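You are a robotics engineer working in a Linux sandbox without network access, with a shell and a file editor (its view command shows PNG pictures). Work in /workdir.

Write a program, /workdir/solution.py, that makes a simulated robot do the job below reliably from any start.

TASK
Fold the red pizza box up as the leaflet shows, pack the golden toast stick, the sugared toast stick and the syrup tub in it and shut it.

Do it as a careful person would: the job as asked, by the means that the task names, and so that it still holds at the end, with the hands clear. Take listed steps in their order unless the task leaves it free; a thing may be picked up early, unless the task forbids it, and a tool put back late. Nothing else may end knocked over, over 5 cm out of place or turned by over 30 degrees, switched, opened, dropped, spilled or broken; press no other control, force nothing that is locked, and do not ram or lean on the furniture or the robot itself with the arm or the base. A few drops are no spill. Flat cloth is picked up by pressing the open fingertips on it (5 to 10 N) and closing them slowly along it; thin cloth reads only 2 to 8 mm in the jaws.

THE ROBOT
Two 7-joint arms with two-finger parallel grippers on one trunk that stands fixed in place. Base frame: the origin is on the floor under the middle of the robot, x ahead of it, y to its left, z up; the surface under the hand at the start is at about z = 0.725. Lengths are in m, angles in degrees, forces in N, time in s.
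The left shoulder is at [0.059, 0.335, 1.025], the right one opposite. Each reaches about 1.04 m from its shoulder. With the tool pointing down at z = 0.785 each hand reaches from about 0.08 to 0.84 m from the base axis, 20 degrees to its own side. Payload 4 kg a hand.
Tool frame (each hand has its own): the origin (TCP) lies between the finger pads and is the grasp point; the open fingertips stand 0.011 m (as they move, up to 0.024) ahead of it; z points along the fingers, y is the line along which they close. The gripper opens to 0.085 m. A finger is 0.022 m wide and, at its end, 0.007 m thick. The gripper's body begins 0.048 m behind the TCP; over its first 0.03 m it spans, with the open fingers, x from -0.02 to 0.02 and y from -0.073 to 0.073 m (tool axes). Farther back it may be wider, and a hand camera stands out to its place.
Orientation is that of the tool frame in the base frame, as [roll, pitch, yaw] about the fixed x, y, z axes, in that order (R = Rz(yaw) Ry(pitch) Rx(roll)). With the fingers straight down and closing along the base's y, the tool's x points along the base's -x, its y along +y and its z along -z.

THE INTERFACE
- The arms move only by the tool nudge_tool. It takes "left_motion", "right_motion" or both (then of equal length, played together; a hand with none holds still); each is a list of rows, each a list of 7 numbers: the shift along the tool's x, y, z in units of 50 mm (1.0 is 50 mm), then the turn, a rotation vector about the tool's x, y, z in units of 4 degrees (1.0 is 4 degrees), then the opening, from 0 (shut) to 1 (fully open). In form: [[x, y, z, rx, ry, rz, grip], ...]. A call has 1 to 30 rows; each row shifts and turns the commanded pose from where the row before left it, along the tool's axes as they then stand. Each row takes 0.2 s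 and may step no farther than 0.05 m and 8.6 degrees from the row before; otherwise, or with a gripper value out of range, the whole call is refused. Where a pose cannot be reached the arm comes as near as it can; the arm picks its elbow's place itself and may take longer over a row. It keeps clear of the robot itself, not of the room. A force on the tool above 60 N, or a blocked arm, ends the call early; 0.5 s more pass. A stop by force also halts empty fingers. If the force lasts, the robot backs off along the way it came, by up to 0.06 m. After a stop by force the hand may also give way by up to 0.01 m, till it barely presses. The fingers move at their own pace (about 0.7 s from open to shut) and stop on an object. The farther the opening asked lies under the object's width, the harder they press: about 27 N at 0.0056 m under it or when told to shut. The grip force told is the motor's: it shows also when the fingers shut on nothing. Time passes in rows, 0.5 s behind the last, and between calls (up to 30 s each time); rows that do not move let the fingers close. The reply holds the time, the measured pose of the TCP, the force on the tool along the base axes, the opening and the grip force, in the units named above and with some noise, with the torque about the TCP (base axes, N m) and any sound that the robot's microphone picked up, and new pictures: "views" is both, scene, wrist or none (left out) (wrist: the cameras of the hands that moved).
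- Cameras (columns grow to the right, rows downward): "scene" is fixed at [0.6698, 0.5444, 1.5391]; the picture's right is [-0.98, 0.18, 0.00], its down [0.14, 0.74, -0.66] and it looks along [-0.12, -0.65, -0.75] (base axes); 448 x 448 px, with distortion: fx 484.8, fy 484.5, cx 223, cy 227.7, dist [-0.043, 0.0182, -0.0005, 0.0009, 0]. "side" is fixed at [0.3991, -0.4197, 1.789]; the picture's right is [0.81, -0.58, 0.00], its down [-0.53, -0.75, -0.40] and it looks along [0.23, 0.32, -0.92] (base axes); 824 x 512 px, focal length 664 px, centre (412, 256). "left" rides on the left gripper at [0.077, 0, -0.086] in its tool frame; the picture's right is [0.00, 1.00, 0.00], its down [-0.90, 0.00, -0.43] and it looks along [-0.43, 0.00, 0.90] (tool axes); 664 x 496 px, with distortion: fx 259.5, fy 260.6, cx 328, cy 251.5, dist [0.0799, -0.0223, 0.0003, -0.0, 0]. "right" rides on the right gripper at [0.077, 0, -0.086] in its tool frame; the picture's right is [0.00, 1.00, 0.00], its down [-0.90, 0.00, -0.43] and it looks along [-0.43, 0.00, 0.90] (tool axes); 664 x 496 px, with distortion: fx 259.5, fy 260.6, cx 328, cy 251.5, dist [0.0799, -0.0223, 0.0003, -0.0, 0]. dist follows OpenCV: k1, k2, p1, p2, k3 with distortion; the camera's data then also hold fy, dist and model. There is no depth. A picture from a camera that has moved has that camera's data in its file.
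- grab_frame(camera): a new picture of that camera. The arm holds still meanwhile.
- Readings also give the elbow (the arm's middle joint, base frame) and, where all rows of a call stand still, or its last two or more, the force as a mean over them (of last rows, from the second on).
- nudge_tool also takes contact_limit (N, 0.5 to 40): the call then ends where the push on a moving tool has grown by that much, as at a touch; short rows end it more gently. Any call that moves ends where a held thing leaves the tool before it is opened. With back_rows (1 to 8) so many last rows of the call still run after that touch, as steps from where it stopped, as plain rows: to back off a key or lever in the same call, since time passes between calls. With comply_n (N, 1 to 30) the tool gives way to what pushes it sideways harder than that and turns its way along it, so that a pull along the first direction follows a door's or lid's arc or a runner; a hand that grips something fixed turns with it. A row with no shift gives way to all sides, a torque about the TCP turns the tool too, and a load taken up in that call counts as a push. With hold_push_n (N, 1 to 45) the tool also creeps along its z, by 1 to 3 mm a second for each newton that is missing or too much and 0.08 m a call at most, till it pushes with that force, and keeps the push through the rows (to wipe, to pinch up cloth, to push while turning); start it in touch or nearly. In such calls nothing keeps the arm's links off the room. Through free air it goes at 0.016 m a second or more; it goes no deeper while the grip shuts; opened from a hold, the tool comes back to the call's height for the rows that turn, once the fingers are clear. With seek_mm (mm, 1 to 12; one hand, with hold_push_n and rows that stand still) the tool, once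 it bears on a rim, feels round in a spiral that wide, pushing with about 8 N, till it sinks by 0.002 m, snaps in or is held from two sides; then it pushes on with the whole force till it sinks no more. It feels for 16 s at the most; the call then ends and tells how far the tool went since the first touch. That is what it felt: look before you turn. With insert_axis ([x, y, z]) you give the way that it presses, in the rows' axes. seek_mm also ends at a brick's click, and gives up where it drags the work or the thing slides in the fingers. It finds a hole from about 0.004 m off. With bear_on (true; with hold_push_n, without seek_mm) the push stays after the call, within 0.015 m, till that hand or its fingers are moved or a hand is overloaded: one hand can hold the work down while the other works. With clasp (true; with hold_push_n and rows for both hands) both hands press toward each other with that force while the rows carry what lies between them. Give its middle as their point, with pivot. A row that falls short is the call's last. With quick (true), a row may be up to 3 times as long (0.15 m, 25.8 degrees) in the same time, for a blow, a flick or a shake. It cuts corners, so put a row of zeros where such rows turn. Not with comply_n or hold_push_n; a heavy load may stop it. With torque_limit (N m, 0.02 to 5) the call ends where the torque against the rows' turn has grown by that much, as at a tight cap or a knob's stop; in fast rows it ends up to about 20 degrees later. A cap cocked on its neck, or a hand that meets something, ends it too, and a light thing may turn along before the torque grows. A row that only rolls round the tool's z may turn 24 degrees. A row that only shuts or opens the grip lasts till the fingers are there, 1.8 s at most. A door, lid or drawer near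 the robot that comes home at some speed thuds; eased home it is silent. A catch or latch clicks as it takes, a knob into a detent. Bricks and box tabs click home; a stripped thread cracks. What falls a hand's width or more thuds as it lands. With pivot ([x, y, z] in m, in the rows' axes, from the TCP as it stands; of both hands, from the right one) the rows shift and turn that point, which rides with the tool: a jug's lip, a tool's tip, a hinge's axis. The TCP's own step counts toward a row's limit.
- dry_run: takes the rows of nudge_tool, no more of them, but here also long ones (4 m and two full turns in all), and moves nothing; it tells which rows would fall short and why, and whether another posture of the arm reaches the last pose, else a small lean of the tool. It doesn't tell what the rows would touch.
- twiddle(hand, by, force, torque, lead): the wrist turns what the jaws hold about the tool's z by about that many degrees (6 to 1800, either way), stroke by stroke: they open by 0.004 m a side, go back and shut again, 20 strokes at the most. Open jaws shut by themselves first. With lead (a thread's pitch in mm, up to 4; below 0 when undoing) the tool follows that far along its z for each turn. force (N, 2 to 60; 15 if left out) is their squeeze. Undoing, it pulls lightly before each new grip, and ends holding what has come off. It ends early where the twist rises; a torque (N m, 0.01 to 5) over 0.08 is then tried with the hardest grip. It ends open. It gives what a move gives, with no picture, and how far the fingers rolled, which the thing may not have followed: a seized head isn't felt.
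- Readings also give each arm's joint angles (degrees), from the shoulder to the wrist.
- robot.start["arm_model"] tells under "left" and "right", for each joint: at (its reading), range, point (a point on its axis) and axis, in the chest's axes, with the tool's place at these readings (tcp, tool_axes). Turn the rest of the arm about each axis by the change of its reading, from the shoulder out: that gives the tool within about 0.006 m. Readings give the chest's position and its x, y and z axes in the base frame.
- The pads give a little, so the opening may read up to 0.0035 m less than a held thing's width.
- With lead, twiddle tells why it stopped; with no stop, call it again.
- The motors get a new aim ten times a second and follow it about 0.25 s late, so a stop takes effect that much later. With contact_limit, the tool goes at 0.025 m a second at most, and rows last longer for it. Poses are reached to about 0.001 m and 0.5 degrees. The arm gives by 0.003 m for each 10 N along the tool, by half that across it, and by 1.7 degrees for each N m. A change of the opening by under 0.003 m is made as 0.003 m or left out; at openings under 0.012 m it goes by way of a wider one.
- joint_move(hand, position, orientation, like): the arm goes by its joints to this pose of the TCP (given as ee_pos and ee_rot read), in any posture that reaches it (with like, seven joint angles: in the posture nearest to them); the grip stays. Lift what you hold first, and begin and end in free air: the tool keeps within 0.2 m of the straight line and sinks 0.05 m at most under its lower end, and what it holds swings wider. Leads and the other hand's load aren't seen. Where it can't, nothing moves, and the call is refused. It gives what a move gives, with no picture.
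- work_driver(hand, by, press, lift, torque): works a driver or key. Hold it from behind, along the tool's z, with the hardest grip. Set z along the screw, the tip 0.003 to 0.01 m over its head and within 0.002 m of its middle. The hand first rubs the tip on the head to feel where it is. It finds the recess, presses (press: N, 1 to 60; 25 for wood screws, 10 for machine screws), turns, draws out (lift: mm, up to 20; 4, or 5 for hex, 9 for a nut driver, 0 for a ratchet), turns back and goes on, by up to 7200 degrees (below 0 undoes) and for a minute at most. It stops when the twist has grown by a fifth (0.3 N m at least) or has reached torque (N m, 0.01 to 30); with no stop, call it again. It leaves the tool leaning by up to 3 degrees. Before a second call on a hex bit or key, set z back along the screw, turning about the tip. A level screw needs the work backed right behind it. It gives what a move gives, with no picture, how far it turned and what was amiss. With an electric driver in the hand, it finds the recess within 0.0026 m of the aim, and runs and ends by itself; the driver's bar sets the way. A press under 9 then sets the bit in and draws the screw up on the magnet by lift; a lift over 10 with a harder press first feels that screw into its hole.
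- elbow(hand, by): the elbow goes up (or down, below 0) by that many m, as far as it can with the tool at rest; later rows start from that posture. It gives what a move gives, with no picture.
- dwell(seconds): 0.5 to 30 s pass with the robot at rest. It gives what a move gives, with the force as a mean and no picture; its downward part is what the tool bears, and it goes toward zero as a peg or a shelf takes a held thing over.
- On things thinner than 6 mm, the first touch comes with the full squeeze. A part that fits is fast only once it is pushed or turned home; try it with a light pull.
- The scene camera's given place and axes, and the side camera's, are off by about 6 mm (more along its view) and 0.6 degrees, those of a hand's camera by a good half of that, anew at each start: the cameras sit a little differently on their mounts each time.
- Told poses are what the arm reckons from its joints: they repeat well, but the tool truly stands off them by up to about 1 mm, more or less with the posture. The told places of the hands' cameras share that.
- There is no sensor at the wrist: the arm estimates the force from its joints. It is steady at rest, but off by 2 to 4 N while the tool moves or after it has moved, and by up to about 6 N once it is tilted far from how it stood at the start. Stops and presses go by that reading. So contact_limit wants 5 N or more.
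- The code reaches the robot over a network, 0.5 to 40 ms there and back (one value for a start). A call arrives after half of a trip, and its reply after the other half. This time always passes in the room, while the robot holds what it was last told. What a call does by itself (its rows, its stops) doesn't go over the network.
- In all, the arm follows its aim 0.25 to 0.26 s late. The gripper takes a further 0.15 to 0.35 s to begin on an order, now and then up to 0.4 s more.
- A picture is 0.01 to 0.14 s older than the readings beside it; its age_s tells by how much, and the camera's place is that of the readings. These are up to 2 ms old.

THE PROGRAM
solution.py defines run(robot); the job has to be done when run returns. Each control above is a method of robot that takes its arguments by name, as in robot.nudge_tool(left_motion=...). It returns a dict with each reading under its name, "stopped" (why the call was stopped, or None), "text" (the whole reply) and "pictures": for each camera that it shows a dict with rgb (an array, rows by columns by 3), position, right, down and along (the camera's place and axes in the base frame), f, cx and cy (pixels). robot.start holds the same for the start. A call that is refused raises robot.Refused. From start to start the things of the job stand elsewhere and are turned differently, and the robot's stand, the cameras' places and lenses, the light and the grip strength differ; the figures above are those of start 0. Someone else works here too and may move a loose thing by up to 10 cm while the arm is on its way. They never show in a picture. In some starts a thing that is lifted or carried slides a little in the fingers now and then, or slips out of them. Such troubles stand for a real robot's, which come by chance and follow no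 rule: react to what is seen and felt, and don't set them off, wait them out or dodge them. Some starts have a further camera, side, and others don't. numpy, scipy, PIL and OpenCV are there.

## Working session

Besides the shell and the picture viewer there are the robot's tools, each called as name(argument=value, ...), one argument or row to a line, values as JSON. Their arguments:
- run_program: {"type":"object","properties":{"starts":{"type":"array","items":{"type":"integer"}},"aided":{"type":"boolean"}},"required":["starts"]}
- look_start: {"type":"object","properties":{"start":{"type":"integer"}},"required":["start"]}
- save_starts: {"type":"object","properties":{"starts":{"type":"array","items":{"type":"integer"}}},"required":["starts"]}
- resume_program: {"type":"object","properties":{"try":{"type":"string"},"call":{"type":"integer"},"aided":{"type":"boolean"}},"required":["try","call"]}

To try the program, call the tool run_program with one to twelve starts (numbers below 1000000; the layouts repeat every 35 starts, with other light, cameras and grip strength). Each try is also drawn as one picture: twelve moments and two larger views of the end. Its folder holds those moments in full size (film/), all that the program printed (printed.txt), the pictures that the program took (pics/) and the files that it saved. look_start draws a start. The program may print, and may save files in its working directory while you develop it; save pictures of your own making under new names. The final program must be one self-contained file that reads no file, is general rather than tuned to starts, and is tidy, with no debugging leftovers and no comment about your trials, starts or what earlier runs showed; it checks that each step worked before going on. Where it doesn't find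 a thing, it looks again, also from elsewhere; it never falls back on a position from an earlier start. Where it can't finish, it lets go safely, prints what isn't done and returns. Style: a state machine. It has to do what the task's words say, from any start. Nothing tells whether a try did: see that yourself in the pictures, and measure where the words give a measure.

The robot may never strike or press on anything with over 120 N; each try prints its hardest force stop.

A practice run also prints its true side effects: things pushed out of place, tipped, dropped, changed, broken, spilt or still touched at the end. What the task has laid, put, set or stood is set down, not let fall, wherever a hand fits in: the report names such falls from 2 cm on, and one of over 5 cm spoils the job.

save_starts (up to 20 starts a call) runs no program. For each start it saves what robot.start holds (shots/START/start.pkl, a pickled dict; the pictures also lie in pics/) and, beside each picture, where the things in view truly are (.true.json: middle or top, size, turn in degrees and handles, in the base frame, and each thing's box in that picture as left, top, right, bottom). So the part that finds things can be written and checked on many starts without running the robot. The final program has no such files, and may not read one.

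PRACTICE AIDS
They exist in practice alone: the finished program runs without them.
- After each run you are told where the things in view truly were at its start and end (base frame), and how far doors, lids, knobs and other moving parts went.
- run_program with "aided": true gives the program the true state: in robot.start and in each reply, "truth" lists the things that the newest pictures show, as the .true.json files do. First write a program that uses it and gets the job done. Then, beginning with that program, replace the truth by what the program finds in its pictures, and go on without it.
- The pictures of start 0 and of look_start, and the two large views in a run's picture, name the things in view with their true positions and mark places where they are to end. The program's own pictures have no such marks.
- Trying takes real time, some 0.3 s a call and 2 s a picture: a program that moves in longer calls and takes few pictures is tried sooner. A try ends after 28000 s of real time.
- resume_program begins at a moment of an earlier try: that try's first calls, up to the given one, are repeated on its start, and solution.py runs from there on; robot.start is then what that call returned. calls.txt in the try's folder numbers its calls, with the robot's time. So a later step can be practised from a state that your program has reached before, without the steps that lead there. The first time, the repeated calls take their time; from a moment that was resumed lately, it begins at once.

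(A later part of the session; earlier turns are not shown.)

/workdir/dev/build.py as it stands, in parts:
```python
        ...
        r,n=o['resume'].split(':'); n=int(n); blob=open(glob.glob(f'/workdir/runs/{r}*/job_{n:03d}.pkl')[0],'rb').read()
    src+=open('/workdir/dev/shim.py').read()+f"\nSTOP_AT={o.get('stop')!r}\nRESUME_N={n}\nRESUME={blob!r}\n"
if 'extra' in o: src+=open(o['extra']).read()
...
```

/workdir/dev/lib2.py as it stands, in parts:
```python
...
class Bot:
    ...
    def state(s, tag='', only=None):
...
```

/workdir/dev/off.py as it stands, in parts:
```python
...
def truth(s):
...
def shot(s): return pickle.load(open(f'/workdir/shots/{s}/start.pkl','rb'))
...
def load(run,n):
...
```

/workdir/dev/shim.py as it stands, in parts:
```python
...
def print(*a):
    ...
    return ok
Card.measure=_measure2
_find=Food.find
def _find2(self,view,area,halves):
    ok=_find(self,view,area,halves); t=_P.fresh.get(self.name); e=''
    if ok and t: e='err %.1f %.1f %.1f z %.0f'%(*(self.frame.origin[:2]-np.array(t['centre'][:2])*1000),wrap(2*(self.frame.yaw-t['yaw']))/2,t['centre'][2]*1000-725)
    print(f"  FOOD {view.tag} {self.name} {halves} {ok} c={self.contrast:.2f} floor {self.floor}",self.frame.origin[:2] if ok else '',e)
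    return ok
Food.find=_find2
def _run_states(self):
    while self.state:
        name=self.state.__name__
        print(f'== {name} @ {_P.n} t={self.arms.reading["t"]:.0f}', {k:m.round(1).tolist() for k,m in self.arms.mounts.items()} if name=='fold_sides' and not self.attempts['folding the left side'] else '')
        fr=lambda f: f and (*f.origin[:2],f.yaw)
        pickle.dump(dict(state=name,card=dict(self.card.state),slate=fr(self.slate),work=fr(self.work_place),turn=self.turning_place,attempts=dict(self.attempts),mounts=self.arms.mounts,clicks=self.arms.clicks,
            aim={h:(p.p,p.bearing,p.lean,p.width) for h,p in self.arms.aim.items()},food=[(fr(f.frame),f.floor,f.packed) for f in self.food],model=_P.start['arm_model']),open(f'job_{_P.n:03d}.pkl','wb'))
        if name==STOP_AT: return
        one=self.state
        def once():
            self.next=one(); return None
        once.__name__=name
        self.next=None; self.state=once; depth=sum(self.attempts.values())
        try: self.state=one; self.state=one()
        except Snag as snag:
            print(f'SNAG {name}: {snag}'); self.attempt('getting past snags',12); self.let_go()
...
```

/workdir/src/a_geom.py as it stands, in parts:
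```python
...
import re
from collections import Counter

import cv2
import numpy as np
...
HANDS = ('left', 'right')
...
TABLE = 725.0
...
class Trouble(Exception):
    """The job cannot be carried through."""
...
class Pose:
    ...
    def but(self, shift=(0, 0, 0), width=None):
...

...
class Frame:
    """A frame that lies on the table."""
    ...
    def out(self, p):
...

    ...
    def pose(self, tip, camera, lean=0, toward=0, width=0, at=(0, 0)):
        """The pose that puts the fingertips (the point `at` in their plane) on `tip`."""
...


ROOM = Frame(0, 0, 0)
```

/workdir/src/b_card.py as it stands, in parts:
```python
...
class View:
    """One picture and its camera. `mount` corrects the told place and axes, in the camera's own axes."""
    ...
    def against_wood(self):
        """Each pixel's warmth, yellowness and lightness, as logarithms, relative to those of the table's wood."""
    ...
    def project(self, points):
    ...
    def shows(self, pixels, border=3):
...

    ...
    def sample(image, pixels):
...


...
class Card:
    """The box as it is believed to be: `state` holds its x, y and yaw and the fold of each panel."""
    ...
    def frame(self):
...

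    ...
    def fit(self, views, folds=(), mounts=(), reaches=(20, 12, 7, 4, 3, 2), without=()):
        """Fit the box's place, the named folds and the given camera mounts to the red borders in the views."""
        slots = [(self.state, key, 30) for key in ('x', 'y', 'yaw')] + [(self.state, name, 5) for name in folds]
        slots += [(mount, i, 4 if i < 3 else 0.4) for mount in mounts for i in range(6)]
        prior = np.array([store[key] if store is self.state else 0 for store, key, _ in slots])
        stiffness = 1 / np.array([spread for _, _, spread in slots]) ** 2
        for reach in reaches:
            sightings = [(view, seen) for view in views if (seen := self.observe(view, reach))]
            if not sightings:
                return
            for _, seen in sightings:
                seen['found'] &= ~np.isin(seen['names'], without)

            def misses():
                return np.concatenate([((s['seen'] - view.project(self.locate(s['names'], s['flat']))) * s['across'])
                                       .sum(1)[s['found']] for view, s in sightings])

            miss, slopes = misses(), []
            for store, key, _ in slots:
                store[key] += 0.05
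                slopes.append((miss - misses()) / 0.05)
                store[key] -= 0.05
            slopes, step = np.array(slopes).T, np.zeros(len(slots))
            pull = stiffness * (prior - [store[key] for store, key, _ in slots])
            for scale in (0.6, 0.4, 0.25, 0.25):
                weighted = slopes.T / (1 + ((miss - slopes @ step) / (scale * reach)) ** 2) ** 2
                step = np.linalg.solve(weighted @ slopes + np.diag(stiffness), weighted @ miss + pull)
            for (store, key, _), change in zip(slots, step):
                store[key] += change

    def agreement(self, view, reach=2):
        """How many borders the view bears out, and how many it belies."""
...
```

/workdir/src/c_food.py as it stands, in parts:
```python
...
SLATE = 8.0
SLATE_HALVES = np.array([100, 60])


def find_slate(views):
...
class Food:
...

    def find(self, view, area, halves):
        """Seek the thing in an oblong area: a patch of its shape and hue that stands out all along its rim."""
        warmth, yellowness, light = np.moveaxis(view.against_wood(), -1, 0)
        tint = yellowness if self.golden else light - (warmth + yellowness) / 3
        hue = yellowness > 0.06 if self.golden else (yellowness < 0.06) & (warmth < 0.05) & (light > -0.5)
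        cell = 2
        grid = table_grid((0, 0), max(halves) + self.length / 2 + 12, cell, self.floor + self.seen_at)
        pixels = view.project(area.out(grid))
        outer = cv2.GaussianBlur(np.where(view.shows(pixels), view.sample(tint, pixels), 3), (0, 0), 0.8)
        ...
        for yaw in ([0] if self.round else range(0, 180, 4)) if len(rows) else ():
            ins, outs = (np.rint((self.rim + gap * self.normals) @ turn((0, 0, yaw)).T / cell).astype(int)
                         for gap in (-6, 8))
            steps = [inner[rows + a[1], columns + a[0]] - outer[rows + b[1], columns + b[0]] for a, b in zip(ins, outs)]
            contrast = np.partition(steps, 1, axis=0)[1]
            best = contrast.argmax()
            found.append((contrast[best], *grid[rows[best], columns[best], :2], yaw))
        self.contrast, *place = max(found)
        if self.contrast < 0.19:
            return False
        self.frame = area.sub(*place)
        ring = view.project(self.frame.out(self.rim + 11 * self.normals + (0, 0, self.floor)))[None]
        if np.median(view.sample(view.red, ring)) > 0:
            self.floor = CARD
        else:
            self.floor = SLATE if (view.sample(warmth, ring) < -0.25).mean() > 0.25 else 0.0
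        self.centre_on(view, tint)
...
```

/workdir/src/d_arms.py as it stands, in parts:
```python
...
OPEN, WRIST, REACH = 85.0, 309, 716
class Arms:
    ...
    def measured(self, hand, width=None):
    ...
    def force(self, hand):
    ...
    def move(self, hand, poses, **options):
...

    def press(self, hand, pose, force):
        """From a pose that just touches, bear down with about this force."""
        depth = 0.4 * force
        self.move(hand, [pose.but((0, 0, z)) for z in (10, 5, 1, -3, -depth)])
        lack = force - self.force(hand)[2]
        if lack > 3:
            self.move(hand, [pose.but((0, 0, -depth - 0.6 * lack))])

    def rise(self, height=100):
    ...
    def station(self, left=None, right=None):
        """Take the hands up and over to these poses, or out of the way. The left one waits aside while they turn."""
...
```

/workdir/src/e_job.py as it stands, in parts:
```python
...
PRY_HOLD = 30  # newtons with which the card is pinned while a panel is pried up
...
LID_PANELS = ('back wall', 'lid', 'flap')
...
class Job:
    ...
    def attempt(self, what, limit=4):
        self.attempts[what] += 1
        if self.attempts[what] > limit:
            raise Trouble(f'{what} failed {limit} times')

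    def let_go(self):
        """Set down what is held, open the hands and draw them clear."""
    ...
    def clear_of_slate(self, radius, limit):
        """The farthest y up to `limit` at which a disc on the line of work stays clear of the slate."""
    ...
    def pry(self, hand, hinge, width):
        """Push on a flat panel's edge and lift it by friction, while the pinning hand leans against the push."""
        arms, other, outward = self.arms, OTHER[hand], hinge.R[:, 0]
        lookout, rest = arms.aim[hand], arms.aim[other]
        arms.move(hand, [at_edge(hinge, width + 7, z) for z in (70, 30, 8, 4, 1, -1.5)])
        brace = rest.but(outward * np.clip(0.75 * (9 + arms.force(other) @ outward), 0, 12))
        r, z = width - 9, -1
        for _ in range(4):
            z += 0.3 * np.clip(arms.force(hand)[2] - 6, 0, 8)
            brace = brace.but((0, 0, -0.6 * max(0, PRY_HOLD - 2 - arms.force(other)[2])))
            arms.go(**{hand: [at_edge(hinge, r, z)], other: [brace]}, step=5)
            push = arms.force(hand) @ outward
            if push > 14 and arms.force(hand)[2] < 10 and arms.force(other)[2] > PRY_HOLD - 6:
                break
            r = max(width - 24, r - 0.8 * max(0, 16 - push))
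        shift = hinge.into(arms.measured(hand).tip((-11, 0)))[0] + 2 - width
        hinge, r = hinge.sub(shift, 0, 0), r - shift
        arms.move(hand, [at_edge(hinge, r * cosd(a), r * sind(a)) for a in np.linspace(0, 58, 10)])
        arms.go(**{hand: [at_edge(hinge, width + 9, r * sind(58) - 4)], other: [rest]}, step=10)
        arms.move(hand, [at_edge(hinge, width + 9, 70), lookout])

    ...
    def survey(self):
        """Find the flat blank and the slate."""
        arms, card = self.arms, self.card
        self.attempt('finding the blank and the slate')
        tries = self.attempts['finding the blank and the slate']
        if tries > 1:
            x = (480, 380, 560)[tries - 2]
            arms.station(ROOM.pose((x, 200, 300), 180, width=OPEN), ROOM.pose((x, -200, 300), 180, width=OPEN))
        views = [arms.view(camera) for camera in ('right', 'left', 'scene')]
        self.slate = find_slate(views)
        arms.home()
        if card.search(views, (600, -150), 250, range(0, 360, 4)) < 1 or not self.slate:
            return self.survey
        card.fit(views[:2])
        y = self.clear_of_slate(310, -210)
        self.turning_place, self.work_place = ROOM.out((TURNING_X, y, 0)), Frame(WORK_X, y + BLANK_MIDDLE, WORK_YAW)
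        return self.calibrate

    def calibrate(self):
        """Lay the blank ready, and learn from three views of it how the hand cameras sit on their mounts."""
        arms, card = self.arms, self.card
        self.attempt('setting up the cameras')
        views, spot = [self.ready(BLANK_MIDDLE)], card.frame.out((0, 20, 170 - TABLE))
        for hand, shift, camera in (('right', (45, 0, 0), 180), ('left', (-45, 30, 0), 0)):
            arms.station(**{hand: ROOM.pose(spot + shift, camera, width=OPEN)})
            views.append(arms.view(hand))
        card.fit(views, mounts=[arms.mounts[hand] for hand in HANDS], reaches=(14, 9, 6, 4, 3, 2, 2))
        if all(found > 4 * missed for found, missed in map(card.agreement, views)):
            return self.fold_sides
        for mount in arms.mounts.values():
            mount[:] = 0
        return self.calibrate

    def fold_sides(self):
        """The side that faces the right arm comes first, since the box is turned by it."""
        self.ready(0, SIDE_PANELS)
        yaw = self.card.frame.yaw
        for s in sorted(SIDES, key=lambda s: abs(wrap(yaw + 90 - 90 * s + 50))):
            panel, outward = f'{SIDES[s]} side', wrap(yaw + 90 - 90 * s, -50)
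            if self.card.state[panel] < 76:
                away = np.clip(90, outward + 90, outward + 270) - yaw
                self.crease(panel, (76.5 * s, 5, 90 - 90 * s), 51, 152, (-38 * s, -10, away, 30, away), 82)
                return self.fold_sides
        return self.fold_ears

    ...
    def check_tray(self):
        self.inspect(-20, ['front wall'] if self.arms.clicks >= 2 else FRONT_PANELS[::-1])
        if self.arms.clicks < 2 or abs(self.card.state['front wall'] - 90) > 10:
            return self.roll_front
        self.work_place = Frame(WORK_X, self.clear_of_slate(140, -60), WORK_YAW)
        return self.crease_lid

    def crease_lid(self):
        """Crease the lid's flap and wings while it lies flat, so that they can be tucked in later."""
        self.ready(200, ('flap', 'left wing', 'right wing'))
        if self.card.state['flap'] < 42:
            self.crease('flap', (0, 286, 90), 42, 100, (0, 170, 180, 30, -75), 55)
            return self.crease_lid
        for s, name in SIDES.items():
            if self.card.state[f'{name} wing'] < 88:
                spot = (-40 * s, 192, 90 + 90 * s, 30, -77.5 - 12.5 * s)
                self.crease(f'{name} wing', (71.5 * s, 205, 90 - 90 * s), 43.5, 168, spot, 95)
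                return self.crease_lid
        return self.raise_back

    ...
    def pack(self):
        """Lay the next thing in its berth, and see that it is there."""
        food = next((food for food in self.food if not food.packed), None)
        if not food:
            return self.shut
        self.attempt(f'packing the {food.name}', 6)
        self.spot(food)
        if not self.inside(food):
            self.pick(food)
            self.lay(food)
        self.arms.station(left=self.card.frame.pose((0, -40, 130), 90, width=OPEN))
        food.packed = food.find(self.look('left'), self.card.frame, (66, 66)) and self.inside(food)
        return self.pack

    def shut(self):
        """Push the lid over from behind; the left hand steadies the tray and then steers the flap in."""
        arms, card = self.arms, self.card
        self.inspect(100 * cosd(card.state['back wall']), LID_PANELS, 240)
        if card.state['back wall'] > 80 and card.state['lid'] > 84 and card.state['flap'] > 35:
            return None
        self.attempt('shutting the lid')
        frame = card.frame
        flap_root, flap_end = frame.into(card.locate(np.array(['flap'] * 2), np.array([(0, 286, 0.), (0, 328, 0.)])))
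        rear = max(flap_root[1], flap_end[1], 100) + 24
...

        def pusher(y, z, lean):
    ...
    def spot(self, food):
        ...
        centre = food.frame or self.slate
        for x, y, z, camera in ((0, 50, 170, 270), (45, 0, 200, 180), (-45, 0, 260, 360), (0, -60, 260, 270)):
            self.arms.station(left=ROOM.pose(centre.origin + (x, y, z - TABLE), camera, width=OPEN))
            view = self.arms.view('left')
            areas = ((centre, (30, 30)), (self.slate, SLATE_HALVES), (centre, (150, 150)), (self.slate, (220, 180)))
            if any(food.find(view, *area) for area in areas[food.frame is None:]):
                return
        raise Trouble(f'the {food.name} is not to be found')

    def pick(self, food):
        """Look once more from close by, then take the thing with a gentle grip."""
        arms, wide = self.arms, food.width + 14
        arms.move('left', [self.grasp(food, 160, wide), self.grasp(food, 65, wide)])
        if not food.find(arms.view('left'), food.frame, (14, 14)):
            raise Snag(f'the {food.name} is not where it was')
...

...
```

View /workdir/tmp/a.jpg

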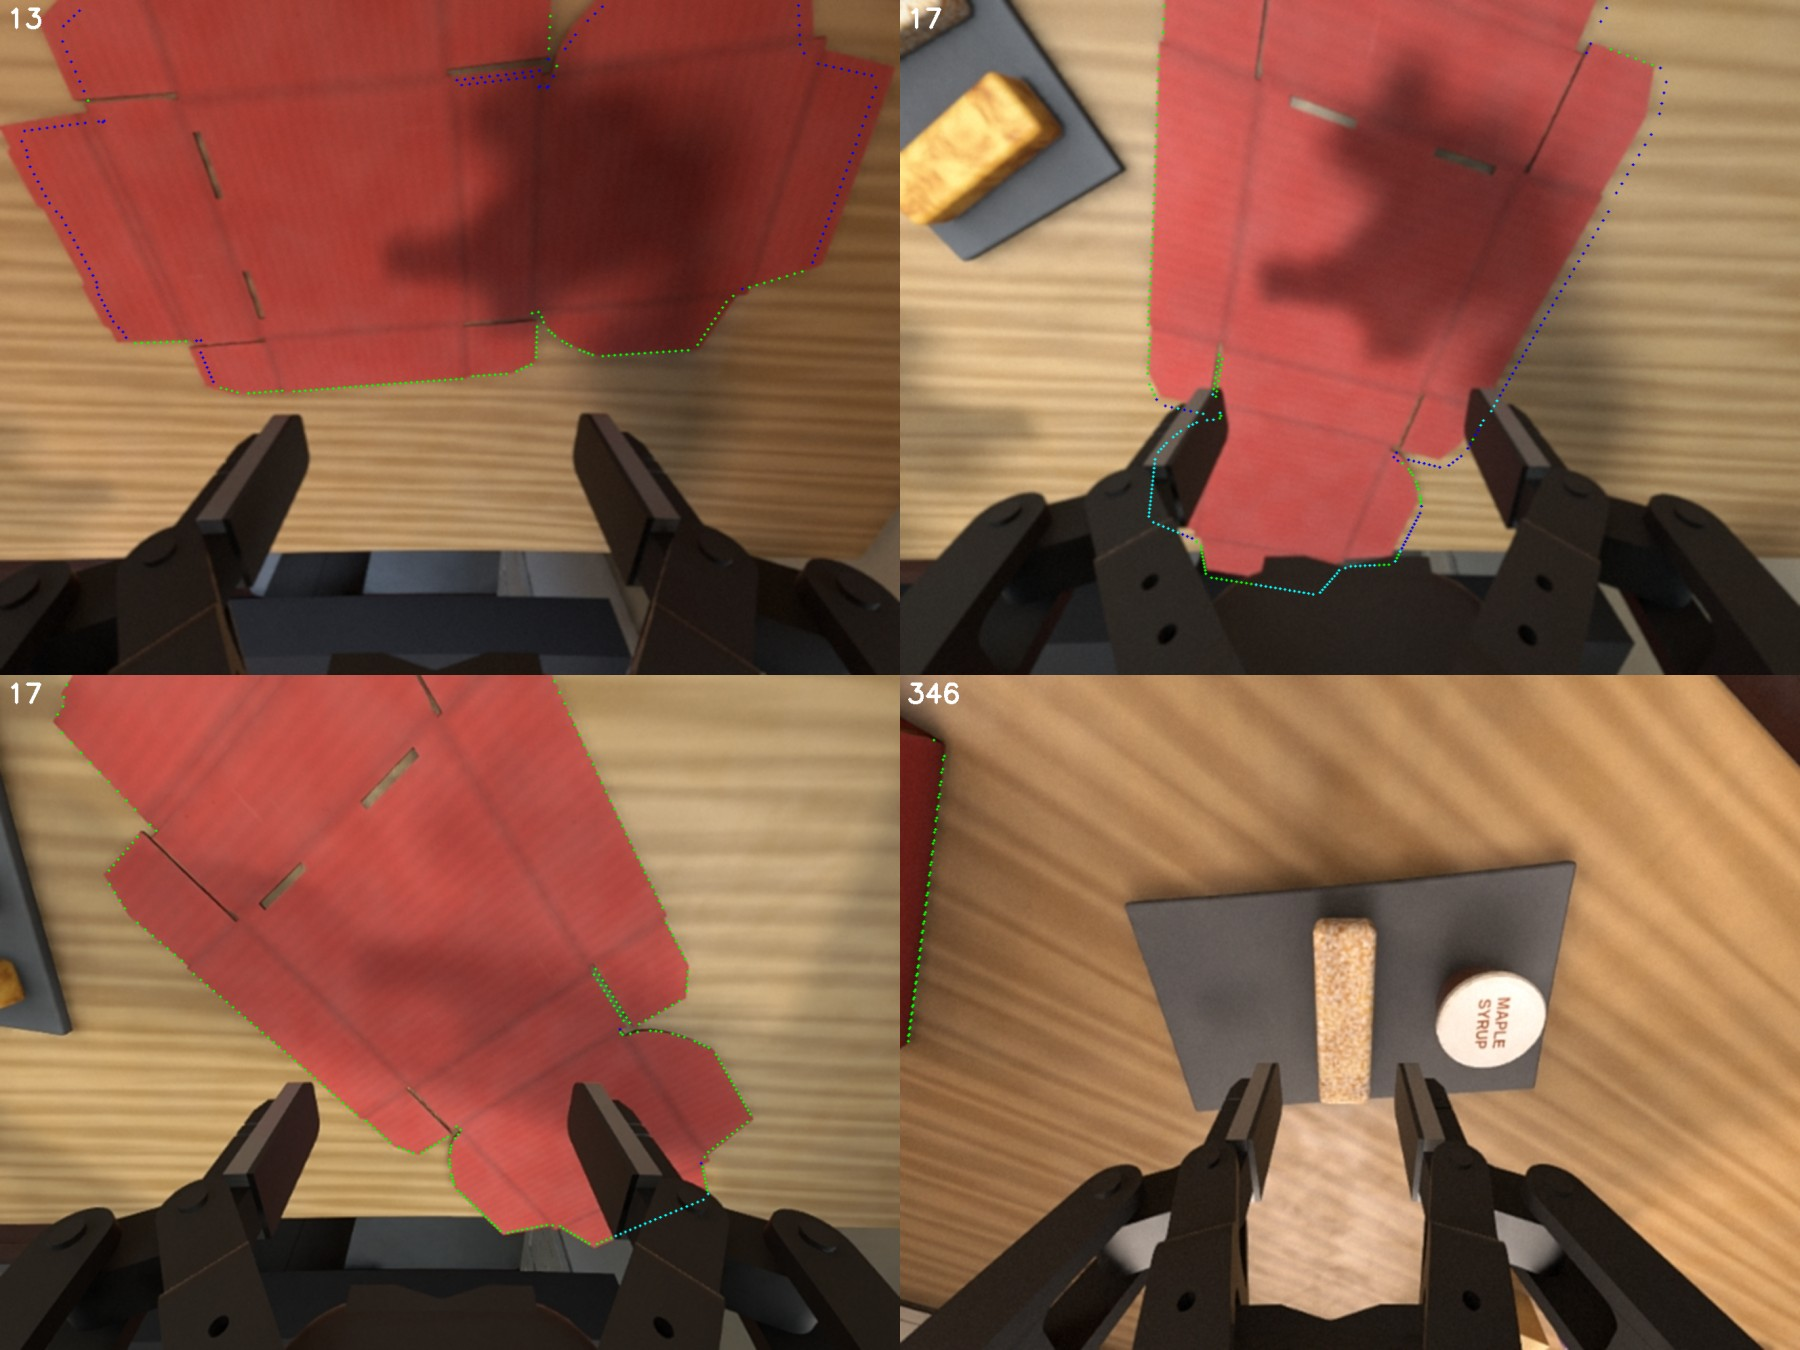

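```bash
cd /workdir; export OMP_NUM_THREADS=1; cat dev/off.py dev/ftest.py; python3 - <<'E'
import json,glob
S={}
for s in range(35):
    for f in glob.glob(f'/workdir/shots/{s}/**/*.true.json',recursive=True):
        d=json.load(open(f)); d=d if isinstance(d,list) else d.get('things',d)
        for t in d:
            if t['name'] in('red pizza box lid','red pizza box front wall','sugared toast stick','syrup tub'): S.setdefault(t['name'],set()).add(tuple(t['size']))
print(S)
E
```

```text
import sys,glob,json,pickle,time,os
src=''.join(open(f).read() for f in sorted(glob.glob('/workdir/src/*.py')))
exec(compile(src,'solution','exec'))
np.set_printoptions(precision=2,suppress=True,linewidth=170)
def truth(s):
    T={}
    for f in glob.glob(f'/workdir/shots/{s}/pics/*.true.json'):
        for t in json.load(open(f))['things']: T[t['name']]=t
    return T
def shot(s): return pickle.load(open(f'/workdir/shots/{s}/start.pkl','rb'))
def pic(path):
    p=json.load(open(path+'.json')); p['rgb']=cv2.imread(path+'.png')[...,::-1]; return p
def draw(card,view,k=2,reach=2):
    im=cv2.resize(view.rgb[...,::-1].astype(np.uint8),None,fx=k,fy=k,interpolation=cv2.INTER_CUBIC)
    s=card.observe(view,reach)
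    if s:
        px=view.project(card.locate(s['names'],s['flat']))
        for p,f,h in zip(px,s['found'],s['hidden']):
            cv2.circle(im,tuple(((p+.5)*k*16-8).astype(int)),int(12*k),(0,255,0) if f else (255,255,0) if h else (255,0,0),-1,cv2.LINE_AA,4)
    return im
AB={'front wall':'FW','wall top':'WT','inner wall':'IW','back wall':'BW','lid':'L','flap':'LF','left side':'LS','right side':'RS','left wing':'LW','right wing':'RW','left front ear':'LFE','right front ear':'RFE','left back ear':'LBE','right back ear':'RBE'}
def load(run,n):
    d=glob.glob(f'/workdir/runs/{run}*')[0]; f=glob.glob(f'{d}/view_{n:03d}_*.pkl')[0]; cam=f[:-4].split('_')[-1]
    belief,T,m=pickle.load(open(f,'rb'))
    tags=sorted(int(os.path.basename(x).split('_')[1]) for x in glob.glob(f'{d}/view_*.pkl'))
    pics=sorted(p for p in glob.glob(f'{d}/pics/*.png') if not os.path.basename(p).startswith('000_'))
    v=View(cam,pic(pics[tags.index(n)][:-4]),m[cam]); c=Card(0,0,0); c.state.update(belief); t=Card(0,0,0); t.state.update(belief)
    if 'box' in T: t.state.update(x=T['box']['centre'][0]*1000,y=T['box']['centre'][1]*1000,yaw=T['box']['yaw'])
    t.state.update({k:x['now'] for k,x in T.items() if k in PANELS and 'now' in x})
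    return v,c,t,T
def tile(ims,cols=2,w=800):
    ims=[cv2.resize(i,(w,w*3//4),interpolation=cv2.INTER_AREA) for i in ims]
    while len(ims)%cols: ims.append(ims[0]*0)
    cv2.imwrite('/workdir/tmp/a.jpg',np.vstack([np.hstack(ims[i:i+cols]) for i in range(0,len(ims),cols)]),[1,90])
exec(open('/workdir/dev/off.py').read())
import re
from multiprocessing import Pool
def judge(tag,v,T,area,halves):
    out=[]
    for f in order_of_food():
        t=T.get(f.name)
        if t and t['centre'][2]*1000-725<(15 if not f.round else 19): f.floor=CARD
        ok=f.find(v,area,halves)
        vis=False
        if t:
            c=np.array(t['centre'])*1000; F=Frame(c[0],c[1],t['yaw']); px=v.project(F.out((f.rim+8*f.normals)+(0,0,20)))
            vis=v.shows(px).all() and (px[:,1]<285).all() and (np.abs(area.into(c)[:2])<halves).all()
        e=np.hypot(*(f.frame.origin[:2]-c[:2])) if ok and t else 999
        kind='hit' if ok and e<14 else 'FALSE' if ok else 'MISS' if vis else 'none'
        out.append((kind,f.name,tag,round(float(f.contrast),2),round(float(e),1),round(float(wrap(2*(f.frame.yaw-t['yaw']))/2),1) if kind=='hit' and not f.round else 0,f.floor))
    return out
def a(x):
    s,cam=x; d=shot(s); T=truth(s); c=np.array(T['sugared toast stick']['centre'])*1000
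    return judge(f's{s}{cam}',View(cam,d['pictures'][cam]),T,Frame(c[0],c[1],0),(200,200))
def b(x):
    run,n=x; v,c,t,T=load(run,n); p=v.told_place+v.told_axes[2]*(v.told_place[2]-725)/-v.told_axes[2,2]*0.5
    return judge(f'{run}:{n}',v,T,Frame(p[0],p[1],0),(170,170))
jobs=[]
for pat in sys.argv[1:]:
  for d in sorted(glob.glob(f'/workdir/runs/{pat}*')):
    jobs+=[(os.path.basename(d),int(n)) for n in sorted(set(re.findall(r'FOOD (\d+)',open(d+'/log.txt').read())))]
cv2.setNumThreads(1); P=Pool(2)
for R in (P.map(a,[(s,c) for s in range(35) for c in HANDS]) if 'starts' in sys.argv else [],P.map(b,jobs)):
    R=sum(R,[])
    for n in sorted({r[1] for r in R}):
        h=np.array([r[3:6] for r in R if r[0]=='hit' and r[1]==n]); no=[r[3] for r in R if r[0]=='none' and r[1]==n]
        print(n,len(h),'contrast',np.percentile(h[:,0],[0,10,50]),'err',np.percentile(h[:,1],[50,90,100]),'yaw',np.abs(h[:,2]).max(),'| none',len(no),np.sort(no)[-3:])
    for r in R:
        if r[0].isupper(): print(r)Traceback (most recent call last):
  File "<stdin>", line 7, in <module>
KeyError: 'size'
```

```bash
cd /workdir; export OMP_NUM_THREADS=1; sed -i "s#d=glob.glob(f'/workdir/runs/{run}\*')\[0\]#d=sorted(glob.glob(f'/workdir/runs/{run}*'),key=len)[0]#" dev/off.py; cat > tmp/st.py <<'E'
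exec(open('/workdir/dev/off.py').read())
import re
S={}
for s in range(35):
    T=truth(s)
    for n in('red pizza box lid','red pizza box front wall','sugared toast stick','syrup tub'):
        if n in T: S.setdefault(n,set()).add(str({k:v for k,v in T[n].items() if 'size' in k or 'half' in k or k in('length','width','diameter')}))
print(S)
def feats(v):
    A=v.against_wood(); g=np.log(v.rgb.mean(-1)+8)
    hp=g-cv2.GaussianBlur(g,(0,0),1.5); tex=cv2.GaussianBlur(np.abs(hp),(0,0),2)
    return np.dstack([A,tex*10]).astype(np.float32)
def stat(tag,v,T):
    t=T.get('sugared toast stick'); sl=T.get('serving slate')
    if not t: return
    c=np.array(t['centre'])*1000; F=Frame(c[0],c[1],t['yaw']); X=feats(v)
    ins=np.array([(x,y,c[2]-725+10) for x in np.linspace(-34,34,12) for y in(-4,0,4)])
    px=v.project(F.out(ins))
    if not v.shows(px).all() or px[:,1].max()>300 or c[2]<740: return
    a=v.sample(X,px[None])[0]
    o=v.sample(X,v.project(F.out(np.array([(x,y,8) for x in np.linspace(-34,34,12) for y in(-28,28)])))[None])[0]
    w=v.project(F.out(np.array([(x,y,0) for x in (-100,-85,85,100) for y in np.linspace(-60,60,9)]))); w=v.sample(X,w[v.shows(w)&(w[:,1]<290)][None])[0] if (v.shows(w)&(w[:,1]<290)).any() else np.zeros((1,4))
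    print(f'{tag:22s} d{np.linalg.norm(v.told_place-c):.0f} stick',np.median(a,0),'%.2f'%np.percentile(a[:,3],10),'slate',np.median(o,0),'wood',np.median(w,0),'%.2f'%np.percentile(w[:,3],85))
for d in sorted(glob.glob('/workdir/runs/04[3-9]*')):
    for n in sorted(set(re.findall(r'FOOD (\d+) sugared',open(d+'/log.txt').read())))[:2]:
        v,c,t,T=load(os.path.basename(d),int(n)); stat(os.path.basename(d)+':'+n,v,T)
for s in range(35): stat(f's{s}',View('left',shot(s)['pictures']['left']),truth(s))
E
python3 tmp/st.py
```

```text
{'red pizza box front wall': {'{}'}, 'sugared toast stick': {"{'size': [0.094, 0.027, 0.02]}"}, 'syrup tub': {"{'size': [0.046, 0.046, 0.028]}"}, 'red pizza box lid': {'{}'}}
046_start23:318        d251 stick [-0.13 -0.09  0.17  0.37] 0.31 slate [-0.52 -0.32 -0.57  0.06] wood [-0.08 -0.07  0.04  0.06] 0.11
046_start5:316         d251 stick [-0.22 -0.13  0.38  0.38] 0.26 slate [-0.52 -0.33 -0.34  0.05] wood [-0.07 -0.05  0.04  0.07] 0.11
047_start23:316        d249 stick [-0.13 -0.09  0.19  0.36] 0.31 slate [-0.52 -0.32 -0.56  0.06] wood [-0.1  -0.07  0.04  0.07] 0.11
047_start23:319        d182 stick [-0.08 -0.06  0.1   0.38] 0.32 slate [-0.5  -0.31 -0.59  0.07] wood [-0.14 -0.1   0.06  0.04] 0.05
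048_start25:321        d252 stick [-0.16 -0.1   0.27  0.26] 0.20 slate [-0.48 -0.31 -0.43  0.12] wood [-0.03 -0.02 -0.05  0.1 ] 0.13
049_start20:319        d250 stick [-0.2  -0.13  0.28  0.45] 0.35 slate [-0.55 -0.35 -0.47  0.07] wood [-0.05 -0.04 -0.03  0.07] 0.10
049_start22:343        d250 stick [-0.12 -0.06  0.3   0.28] 0.21 slate [-0.45 -0.28 -0.5   0.12] wood [ 0.06  0.04 -0.01  0.09] 0.11
049_start4:321         d250 stick [-0.25 -0.14  0.42  0.39] 0.28 slate [-0.54 -0.34 -0.42  0.06] wood [ 0.02  0.01 -0.06  0.08] 0.15
s0                     d448 stick [-0.24 -0.13  0.32  0.14] 0.10 slate [-0.44 -0.28 -0.61  0.09] wood [-0.   -0.01  0.02  0.14] 0.20
s1                     d401 stick [-0.36 -0.19  0.48  0.14] 0.09 slate [-0.54 -0.34 -0.31  0.34] wood [-0.05 -0.02  0.07  0.16] 0.53
s2                     d436 stick [-0.13 -0.07  0.43  0.59] 0.45 slate [-0.49 -0.3  -0.41  0.27] wood [ 0.09  0.04 -0.    0.21] 0.42
s3                     d493 stick [-0.29 -0.17  0.47  0.44] 0.19 slate [-0.57 -0.36 -0.41  0.2 ] wood [-0.08 -0.05  0.08  0.17] 0.20
s4                     d401 stick [-0.27 -0.12  0.39  0.36] 0.24 slate [-0.37 -0.22 -0.2   1.01] wood [-0.02 -0.01  0.05  0.15] 0.28
s7                     d408 stick [-0.44 -0.25  0.3   0.13] 0.07 slate [-0.44 -0.27 -0.13  0.77] wood [-0.02 -0.01  0.08  0.14] 0.22
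s10                    d447 stick [-0.17 -0.1   0.35  0.3 ] 0.25 slate [-0.48 -0.31 -0.56  0.39] wood [ 0.04  0.02 -0.05  0.21] 0.27
s11                    d405 stick [-0.18 -0.1   0.39  0.3 ] 0.23 slate [-0.45 -0.28 -0.39  0.95] wood [-0.   -0.03 -0.02  0.16] 0.32
s12                    d387 stick [-0.27 -0.12  0.41  0.13] 0.10 slate [-0.4  -0.26 -0.16  0.53] wood [0.   0.   0.04 0.11] 0.17
s13                    d389 stick [-0.34 -0.14  0.38  0.29] 0.20 slate [-0.53 -0.33 -0.37  0.08] wood [-0.02 -0.01 -0.01  0.14] 0.20
s15                    d419 stick [-0.13 -0.09  0.29  0.95] 0.52 slate [-0.45 -0.28 -0.64  0.1 ] wood [ 0.06  0.   -0.06  0.19] 0.48
s16                    d355 stick [-0.19 -0.12  0.4   0.43] 0.24 slate [-0.51 -0.33 -0.5   0.2 ] wood [0.01 0.01 0.05 0.15] 0.20
s17                    d456 stick [-0.35 -0.19  0.3   0.18] 0.13 slate [-0.41 -0.26 -0.53  0.1 ] wood [ 0.01 -0.01 -0.04  0.19] 0.24
s18                    d418 stick [-0.29 -0.17  0.4   0.19] 0.12 slate [-0.54 -0.34 -0.35  0.48] wood [-0.03 -0.03  0.01  0.17] 0.24
s19                    d394 stick [-0.2  -0.11  0.43  0.23] 0.14 slate [-0.54 -0.33 -0.41  0.29] wood [ 0.01  0.01 -0.05  0.14] 0.21
s20                    d391 stick [-0.15 -0.09  0.3   0.49] 0.38 slate [-0.47 -0.3  -0.52  0.58] wood [-0.02 -0.02 -0.08  0.14] 0.21
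s21                    d430 stick [-0.22 -0.12  0.45  0.23] 0.18 slate [-0.53 -0.32 -0.33  0.13] wood [-0.09 -0.05  0.13  0.12] 0.17
s22                    d311 stick [-0.24 -0.12  0.49  0.21] 0.18 slate [-0.51 -0.33 -0.35  0.13] wood [0.02 0.02 0.04 0.09] 0.13
s23                    d384 stick [-0.23 -0.14  0.4   0.87] 0.40 slate [-0.54 -0.34 -0.47  0.43] wood [-0.01  0.   -0.    0.14] 0.22
s24                    d377 stick [-0.19 -0.11  0.41  0.26] 0.19 slate [-0.51 -0.32 -0.47  0.15] wood [-0.01 -0.    0.04  0.12] 0.17
s26                    d363 stick [-0.19 -0.11  0.41  0.29] 0.19 slate [-0.5  -0.31 -0.45  0.16] wood [ 0.02 -0.02 -0.05  0.15] 0.23
s27                    d409 stick [-0.28 -0.14  0.37  0.29] 0.22 slate [-0.5  -0.31 -0.42  0.72] wood [-0.04 -0.03 -0.02  0.16] 0.23
s28                    d466 stick [-0.41 -0.21  0.31  0.1 ] 0.07 slate [-0.48 -0.29 -0.36  0.12] wood [-0.1  -0.07  0.11  0.1 ] 0.14
s29                    d384 stick [-0.27 -0.13  0.31  0.66] 0.32 slate [-0.49 -0.32 -0.64  0.14] wood [-0.   -0.01 -0.03  0.14] 0.25
s30                    d441 stick [-0.22 -0.11  0.38  0.51] 0.39 slate [-0.51 -0.32 -0.5   0.17] wood [ 0.01  0.01 -0.06  0.2 ] 0.26
s32                    d492 stick [-0.28 -0.15  0.42  0.29] 0.22 slate [-0.5  -0.32 -0.35  0.58] wood [-0.02 -0.01  0.01  0.21] 0.30
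s33                    d437 stick [-0.15 -0.09  0.43  0.21] 0.16 slate [-0.51 -0.31 -0.42  0.15] wood [-0.01 -0.03 -0.07  0.16] 0.34
s34                    d407 stick [-0.22 -0.12  0.47  0.33] 0.25 slate [-0.48 -0.31 -0.45  0.26] wood [-0.03 -0.03  0.14  0.16] 0.21
```

```bash
cd /workdir; export OMP_NUM_THREADS=1; python3 - <<'E'
def sub(p,pairs):
    s=open(p).read()
    for a,b in pairs:
        assert s.count(a)==1,(a,s.count(a)); s=s.replace(a,b)
    open(p,'w').write(s)
s=open('src/e_job.py').read()
a=s.index("    def calibrate(self):"); b=s.index("    def fold_sides(self):")
sub('src/e_job.py',[(s[a:b],'''    def calibrate(self):
        """Learn from three views of the flat blank how the hand cameras sit on their mounts."""
        arms, card, views = self.arms, self.card, []
        spot = card.frame.out((0, 35, 170 - TABLE))
        for hand, shift, camera in (('right', (-45, 0, 0), 0), ('right', (45, 0, 0), 180), ('left', (-45, 30, 0), 0)):
            arms.station(**{hand: ROOM.pose(spot + shift, camera, width=OPEN)})
            views.append(arms.view(hand))
        card.fit(views, mounts=[arms.mounts[hand] for hand in HANDS], reaches=(26, 20, 14, 9, 6, 4, 3, 2, 2))
        if all(found > 4 * missed for found, missed in map(card.agreement, views)):
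            return self.fold_sides
        for mount in arms.mounts.values():
            mount[:] = 0
        return self.survey

'''),
('''        self.attempt('finding the blank and the slate')
        tries = self.attempts['finding the blank and the slate']
        if tries > 1:
            x = (480, 380, 560)[tries - 2]
''','''        tries = self.attempt('finding the blank and the slate', 5)
        if tries > 1:
            x = (480, 380, 560, 480)[tries - 2]
'''),
('''            raise Trouble(f'{what} failed {limit} times')
''','''            raise Trouble(f'{what} failed {limit} times')
        return self.attempts[what]
'''),
('''            brace = brace.but((0, 0, -0.6 * max(0, PRY_HOLD - 2 - arms.force(other)[2])))
''','''            brace = arms.bearing_down(other, brace, PRY_HOLD - 2)
'''),
("arms.force(other)[2] > PRY_HOLD - 6:","arms.force(other)[2] > 20:"),
("self.clear_of_slate(140, -60)","self.clear_of_slate(125, -60)"),
("spot = (-40 * s, 192, 90 + 90 * s, 30, -77.5 - 12.5 * s)","spot = (-36 * s, 192, 90 + 90 * s, 33, -77.5 - 12.5 * s)"),
('''        if card.state['back wall'] > 80 and card.state['lid'] > 84 and card.state['flap'] > 35:
''','''        wall, lid, flap = (card.state[panel] for panel in LID_PANELS)
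        if wall > 78 and wall + lid > 173 and flap > 35:
'''),
('''        for x, y, z, camera in ((0, 50, 170, 270), (45, 0, 200, 180), (-45, 0, 260, 360), (0, -60, 260, 270)):
            self.arms.station(left=ROOM.pose(centre.origin + (x, y, z - TABLE), camera, width=OPEN))
            view = self.arms.view('left')
            areas = ((centre, (30, 30)), (self.slate, SLATE_HALVES), (centre, (150, 150)), (self.slate, (220, 180)))
            if any(food.find(view, *area) for area in areas[food.frame is None:]):
''','''        areas = ((centre, (30, 30)), (self.slate, SLATE_HALVES), (centre, (150, 150)), (self.slate, (220, 180)))
        lookouts = ((0, 50, 170, 270), (45, 0, 200, 180), (-45, 0, 260, 360), (0, -60, 260, 270))
        for contrast, (x, y, z, camera) in product((CLEAR, FAINT), lookouts):
            self.arms.station(left=ROOM.pose(centre.origin + (x, y, z - TABLE), camera, width=OPEN))
            view = self.arms.view('left')
            if any(food.find(view, *area, contrast) for area in areas[food.frame is None:]):
'''),
("food.find(arms.view('left'), food.frame, (14, 14)):","food.find(arms.view('left'), food.frame, (14, 14), FAINT):"),
("self.card.frame, (66, 66)) and","self.card.frame, (66, 66), CLEAR) and"),
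])
sub('src/a_geom.py',[("from collections import Counter\n","from collections import Counter\nfrom itertools import product\n")])
sub('src/c_food.py',[("SLATE_HALVES = np.array([100, 60])\n","SLATE_HALVES = np.array([100, 60])\nCLEAR, FAINT = 0.19, 0.09  # how much a thing must stand out from what is round it\n"),
("def find(self, view, area, halves):","def find(self, view, area, halves, least):"),("if self.contrast < 0.19:","if self.contrast < least:")])
sub('src/b_card.py',[("slots += [(mount, i, 4 if i < 3 else 0.4) for mount in mounts for i in range(6)]","slots += [(mount, i, spread) for mount in mounts for i, spread in enumerate((4, 4, 8, 0.4, 0.4, 0.4))]")])
sub('src/d_arms.py',[('''        depth = 0.4 * force
        self.move(hand, [pose.but((0, 0, z)) for z in (10, 5, 1, -3, -depth)])
        lack = force - self.force(hand)[2]
        if lack > 3:
            self.move(hand, [pose.but((0, 0, -depth - 0.6 * lack))])
''','''        self.move(hand, [pose.but((0, 0, z)) for z in (10, 5, 1, -3, -0.4 * force)])
        if self.force(hand)[2] < force - 3:
            self.move(hand, [self.bearing_down(hand, self.aim[hand], force)])
'''),('''    def press(self''','''    def bearing_down(self, hand, pose, force):
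        """The pose, sunk so that the springy arm will bear down with this force, but no more than it may lag."""
        room = 25 - (self.measured(hand).p - pose.p)[2]
        return pose.but((0, 0, -max(0, min(0.6 * (force - self.force(hand)[2]), room))))

    def press(self''')])
sub('dev/shim.py',[("def _find2(self,view,area,halves):\n    ok=_find(self,view,area,halves)","def _find2(self,view,area,halves,least):\n    ok=_find(self,view,area,halves,least)"),
("Card.measure=_measure2\n","""Card.measure=_measure2
_fit=Card.fit
def _fit2(self,views,*a,**k):
    _fit(self,views,*a,**k)
    if k.get('mounts'): print('  CAL',[tuple(map(int,self.agreement(v))) for v in views],[m.round(1).tolist() for m in k['mounts']])
Card.fit=_fit2
"""),(", {k:m.round(1).tolist() for k,m in self.arms.mounts.items()} if name=='fold_sides' and not self.attempts['folding the left side'] else '')",")")])
sub('dev/ftest.py',[("f.find(v,area,halves)","f.find(v,area,halves,CLEAR)")])
E
python3 dev/build.py
```

```text
(no output)
```

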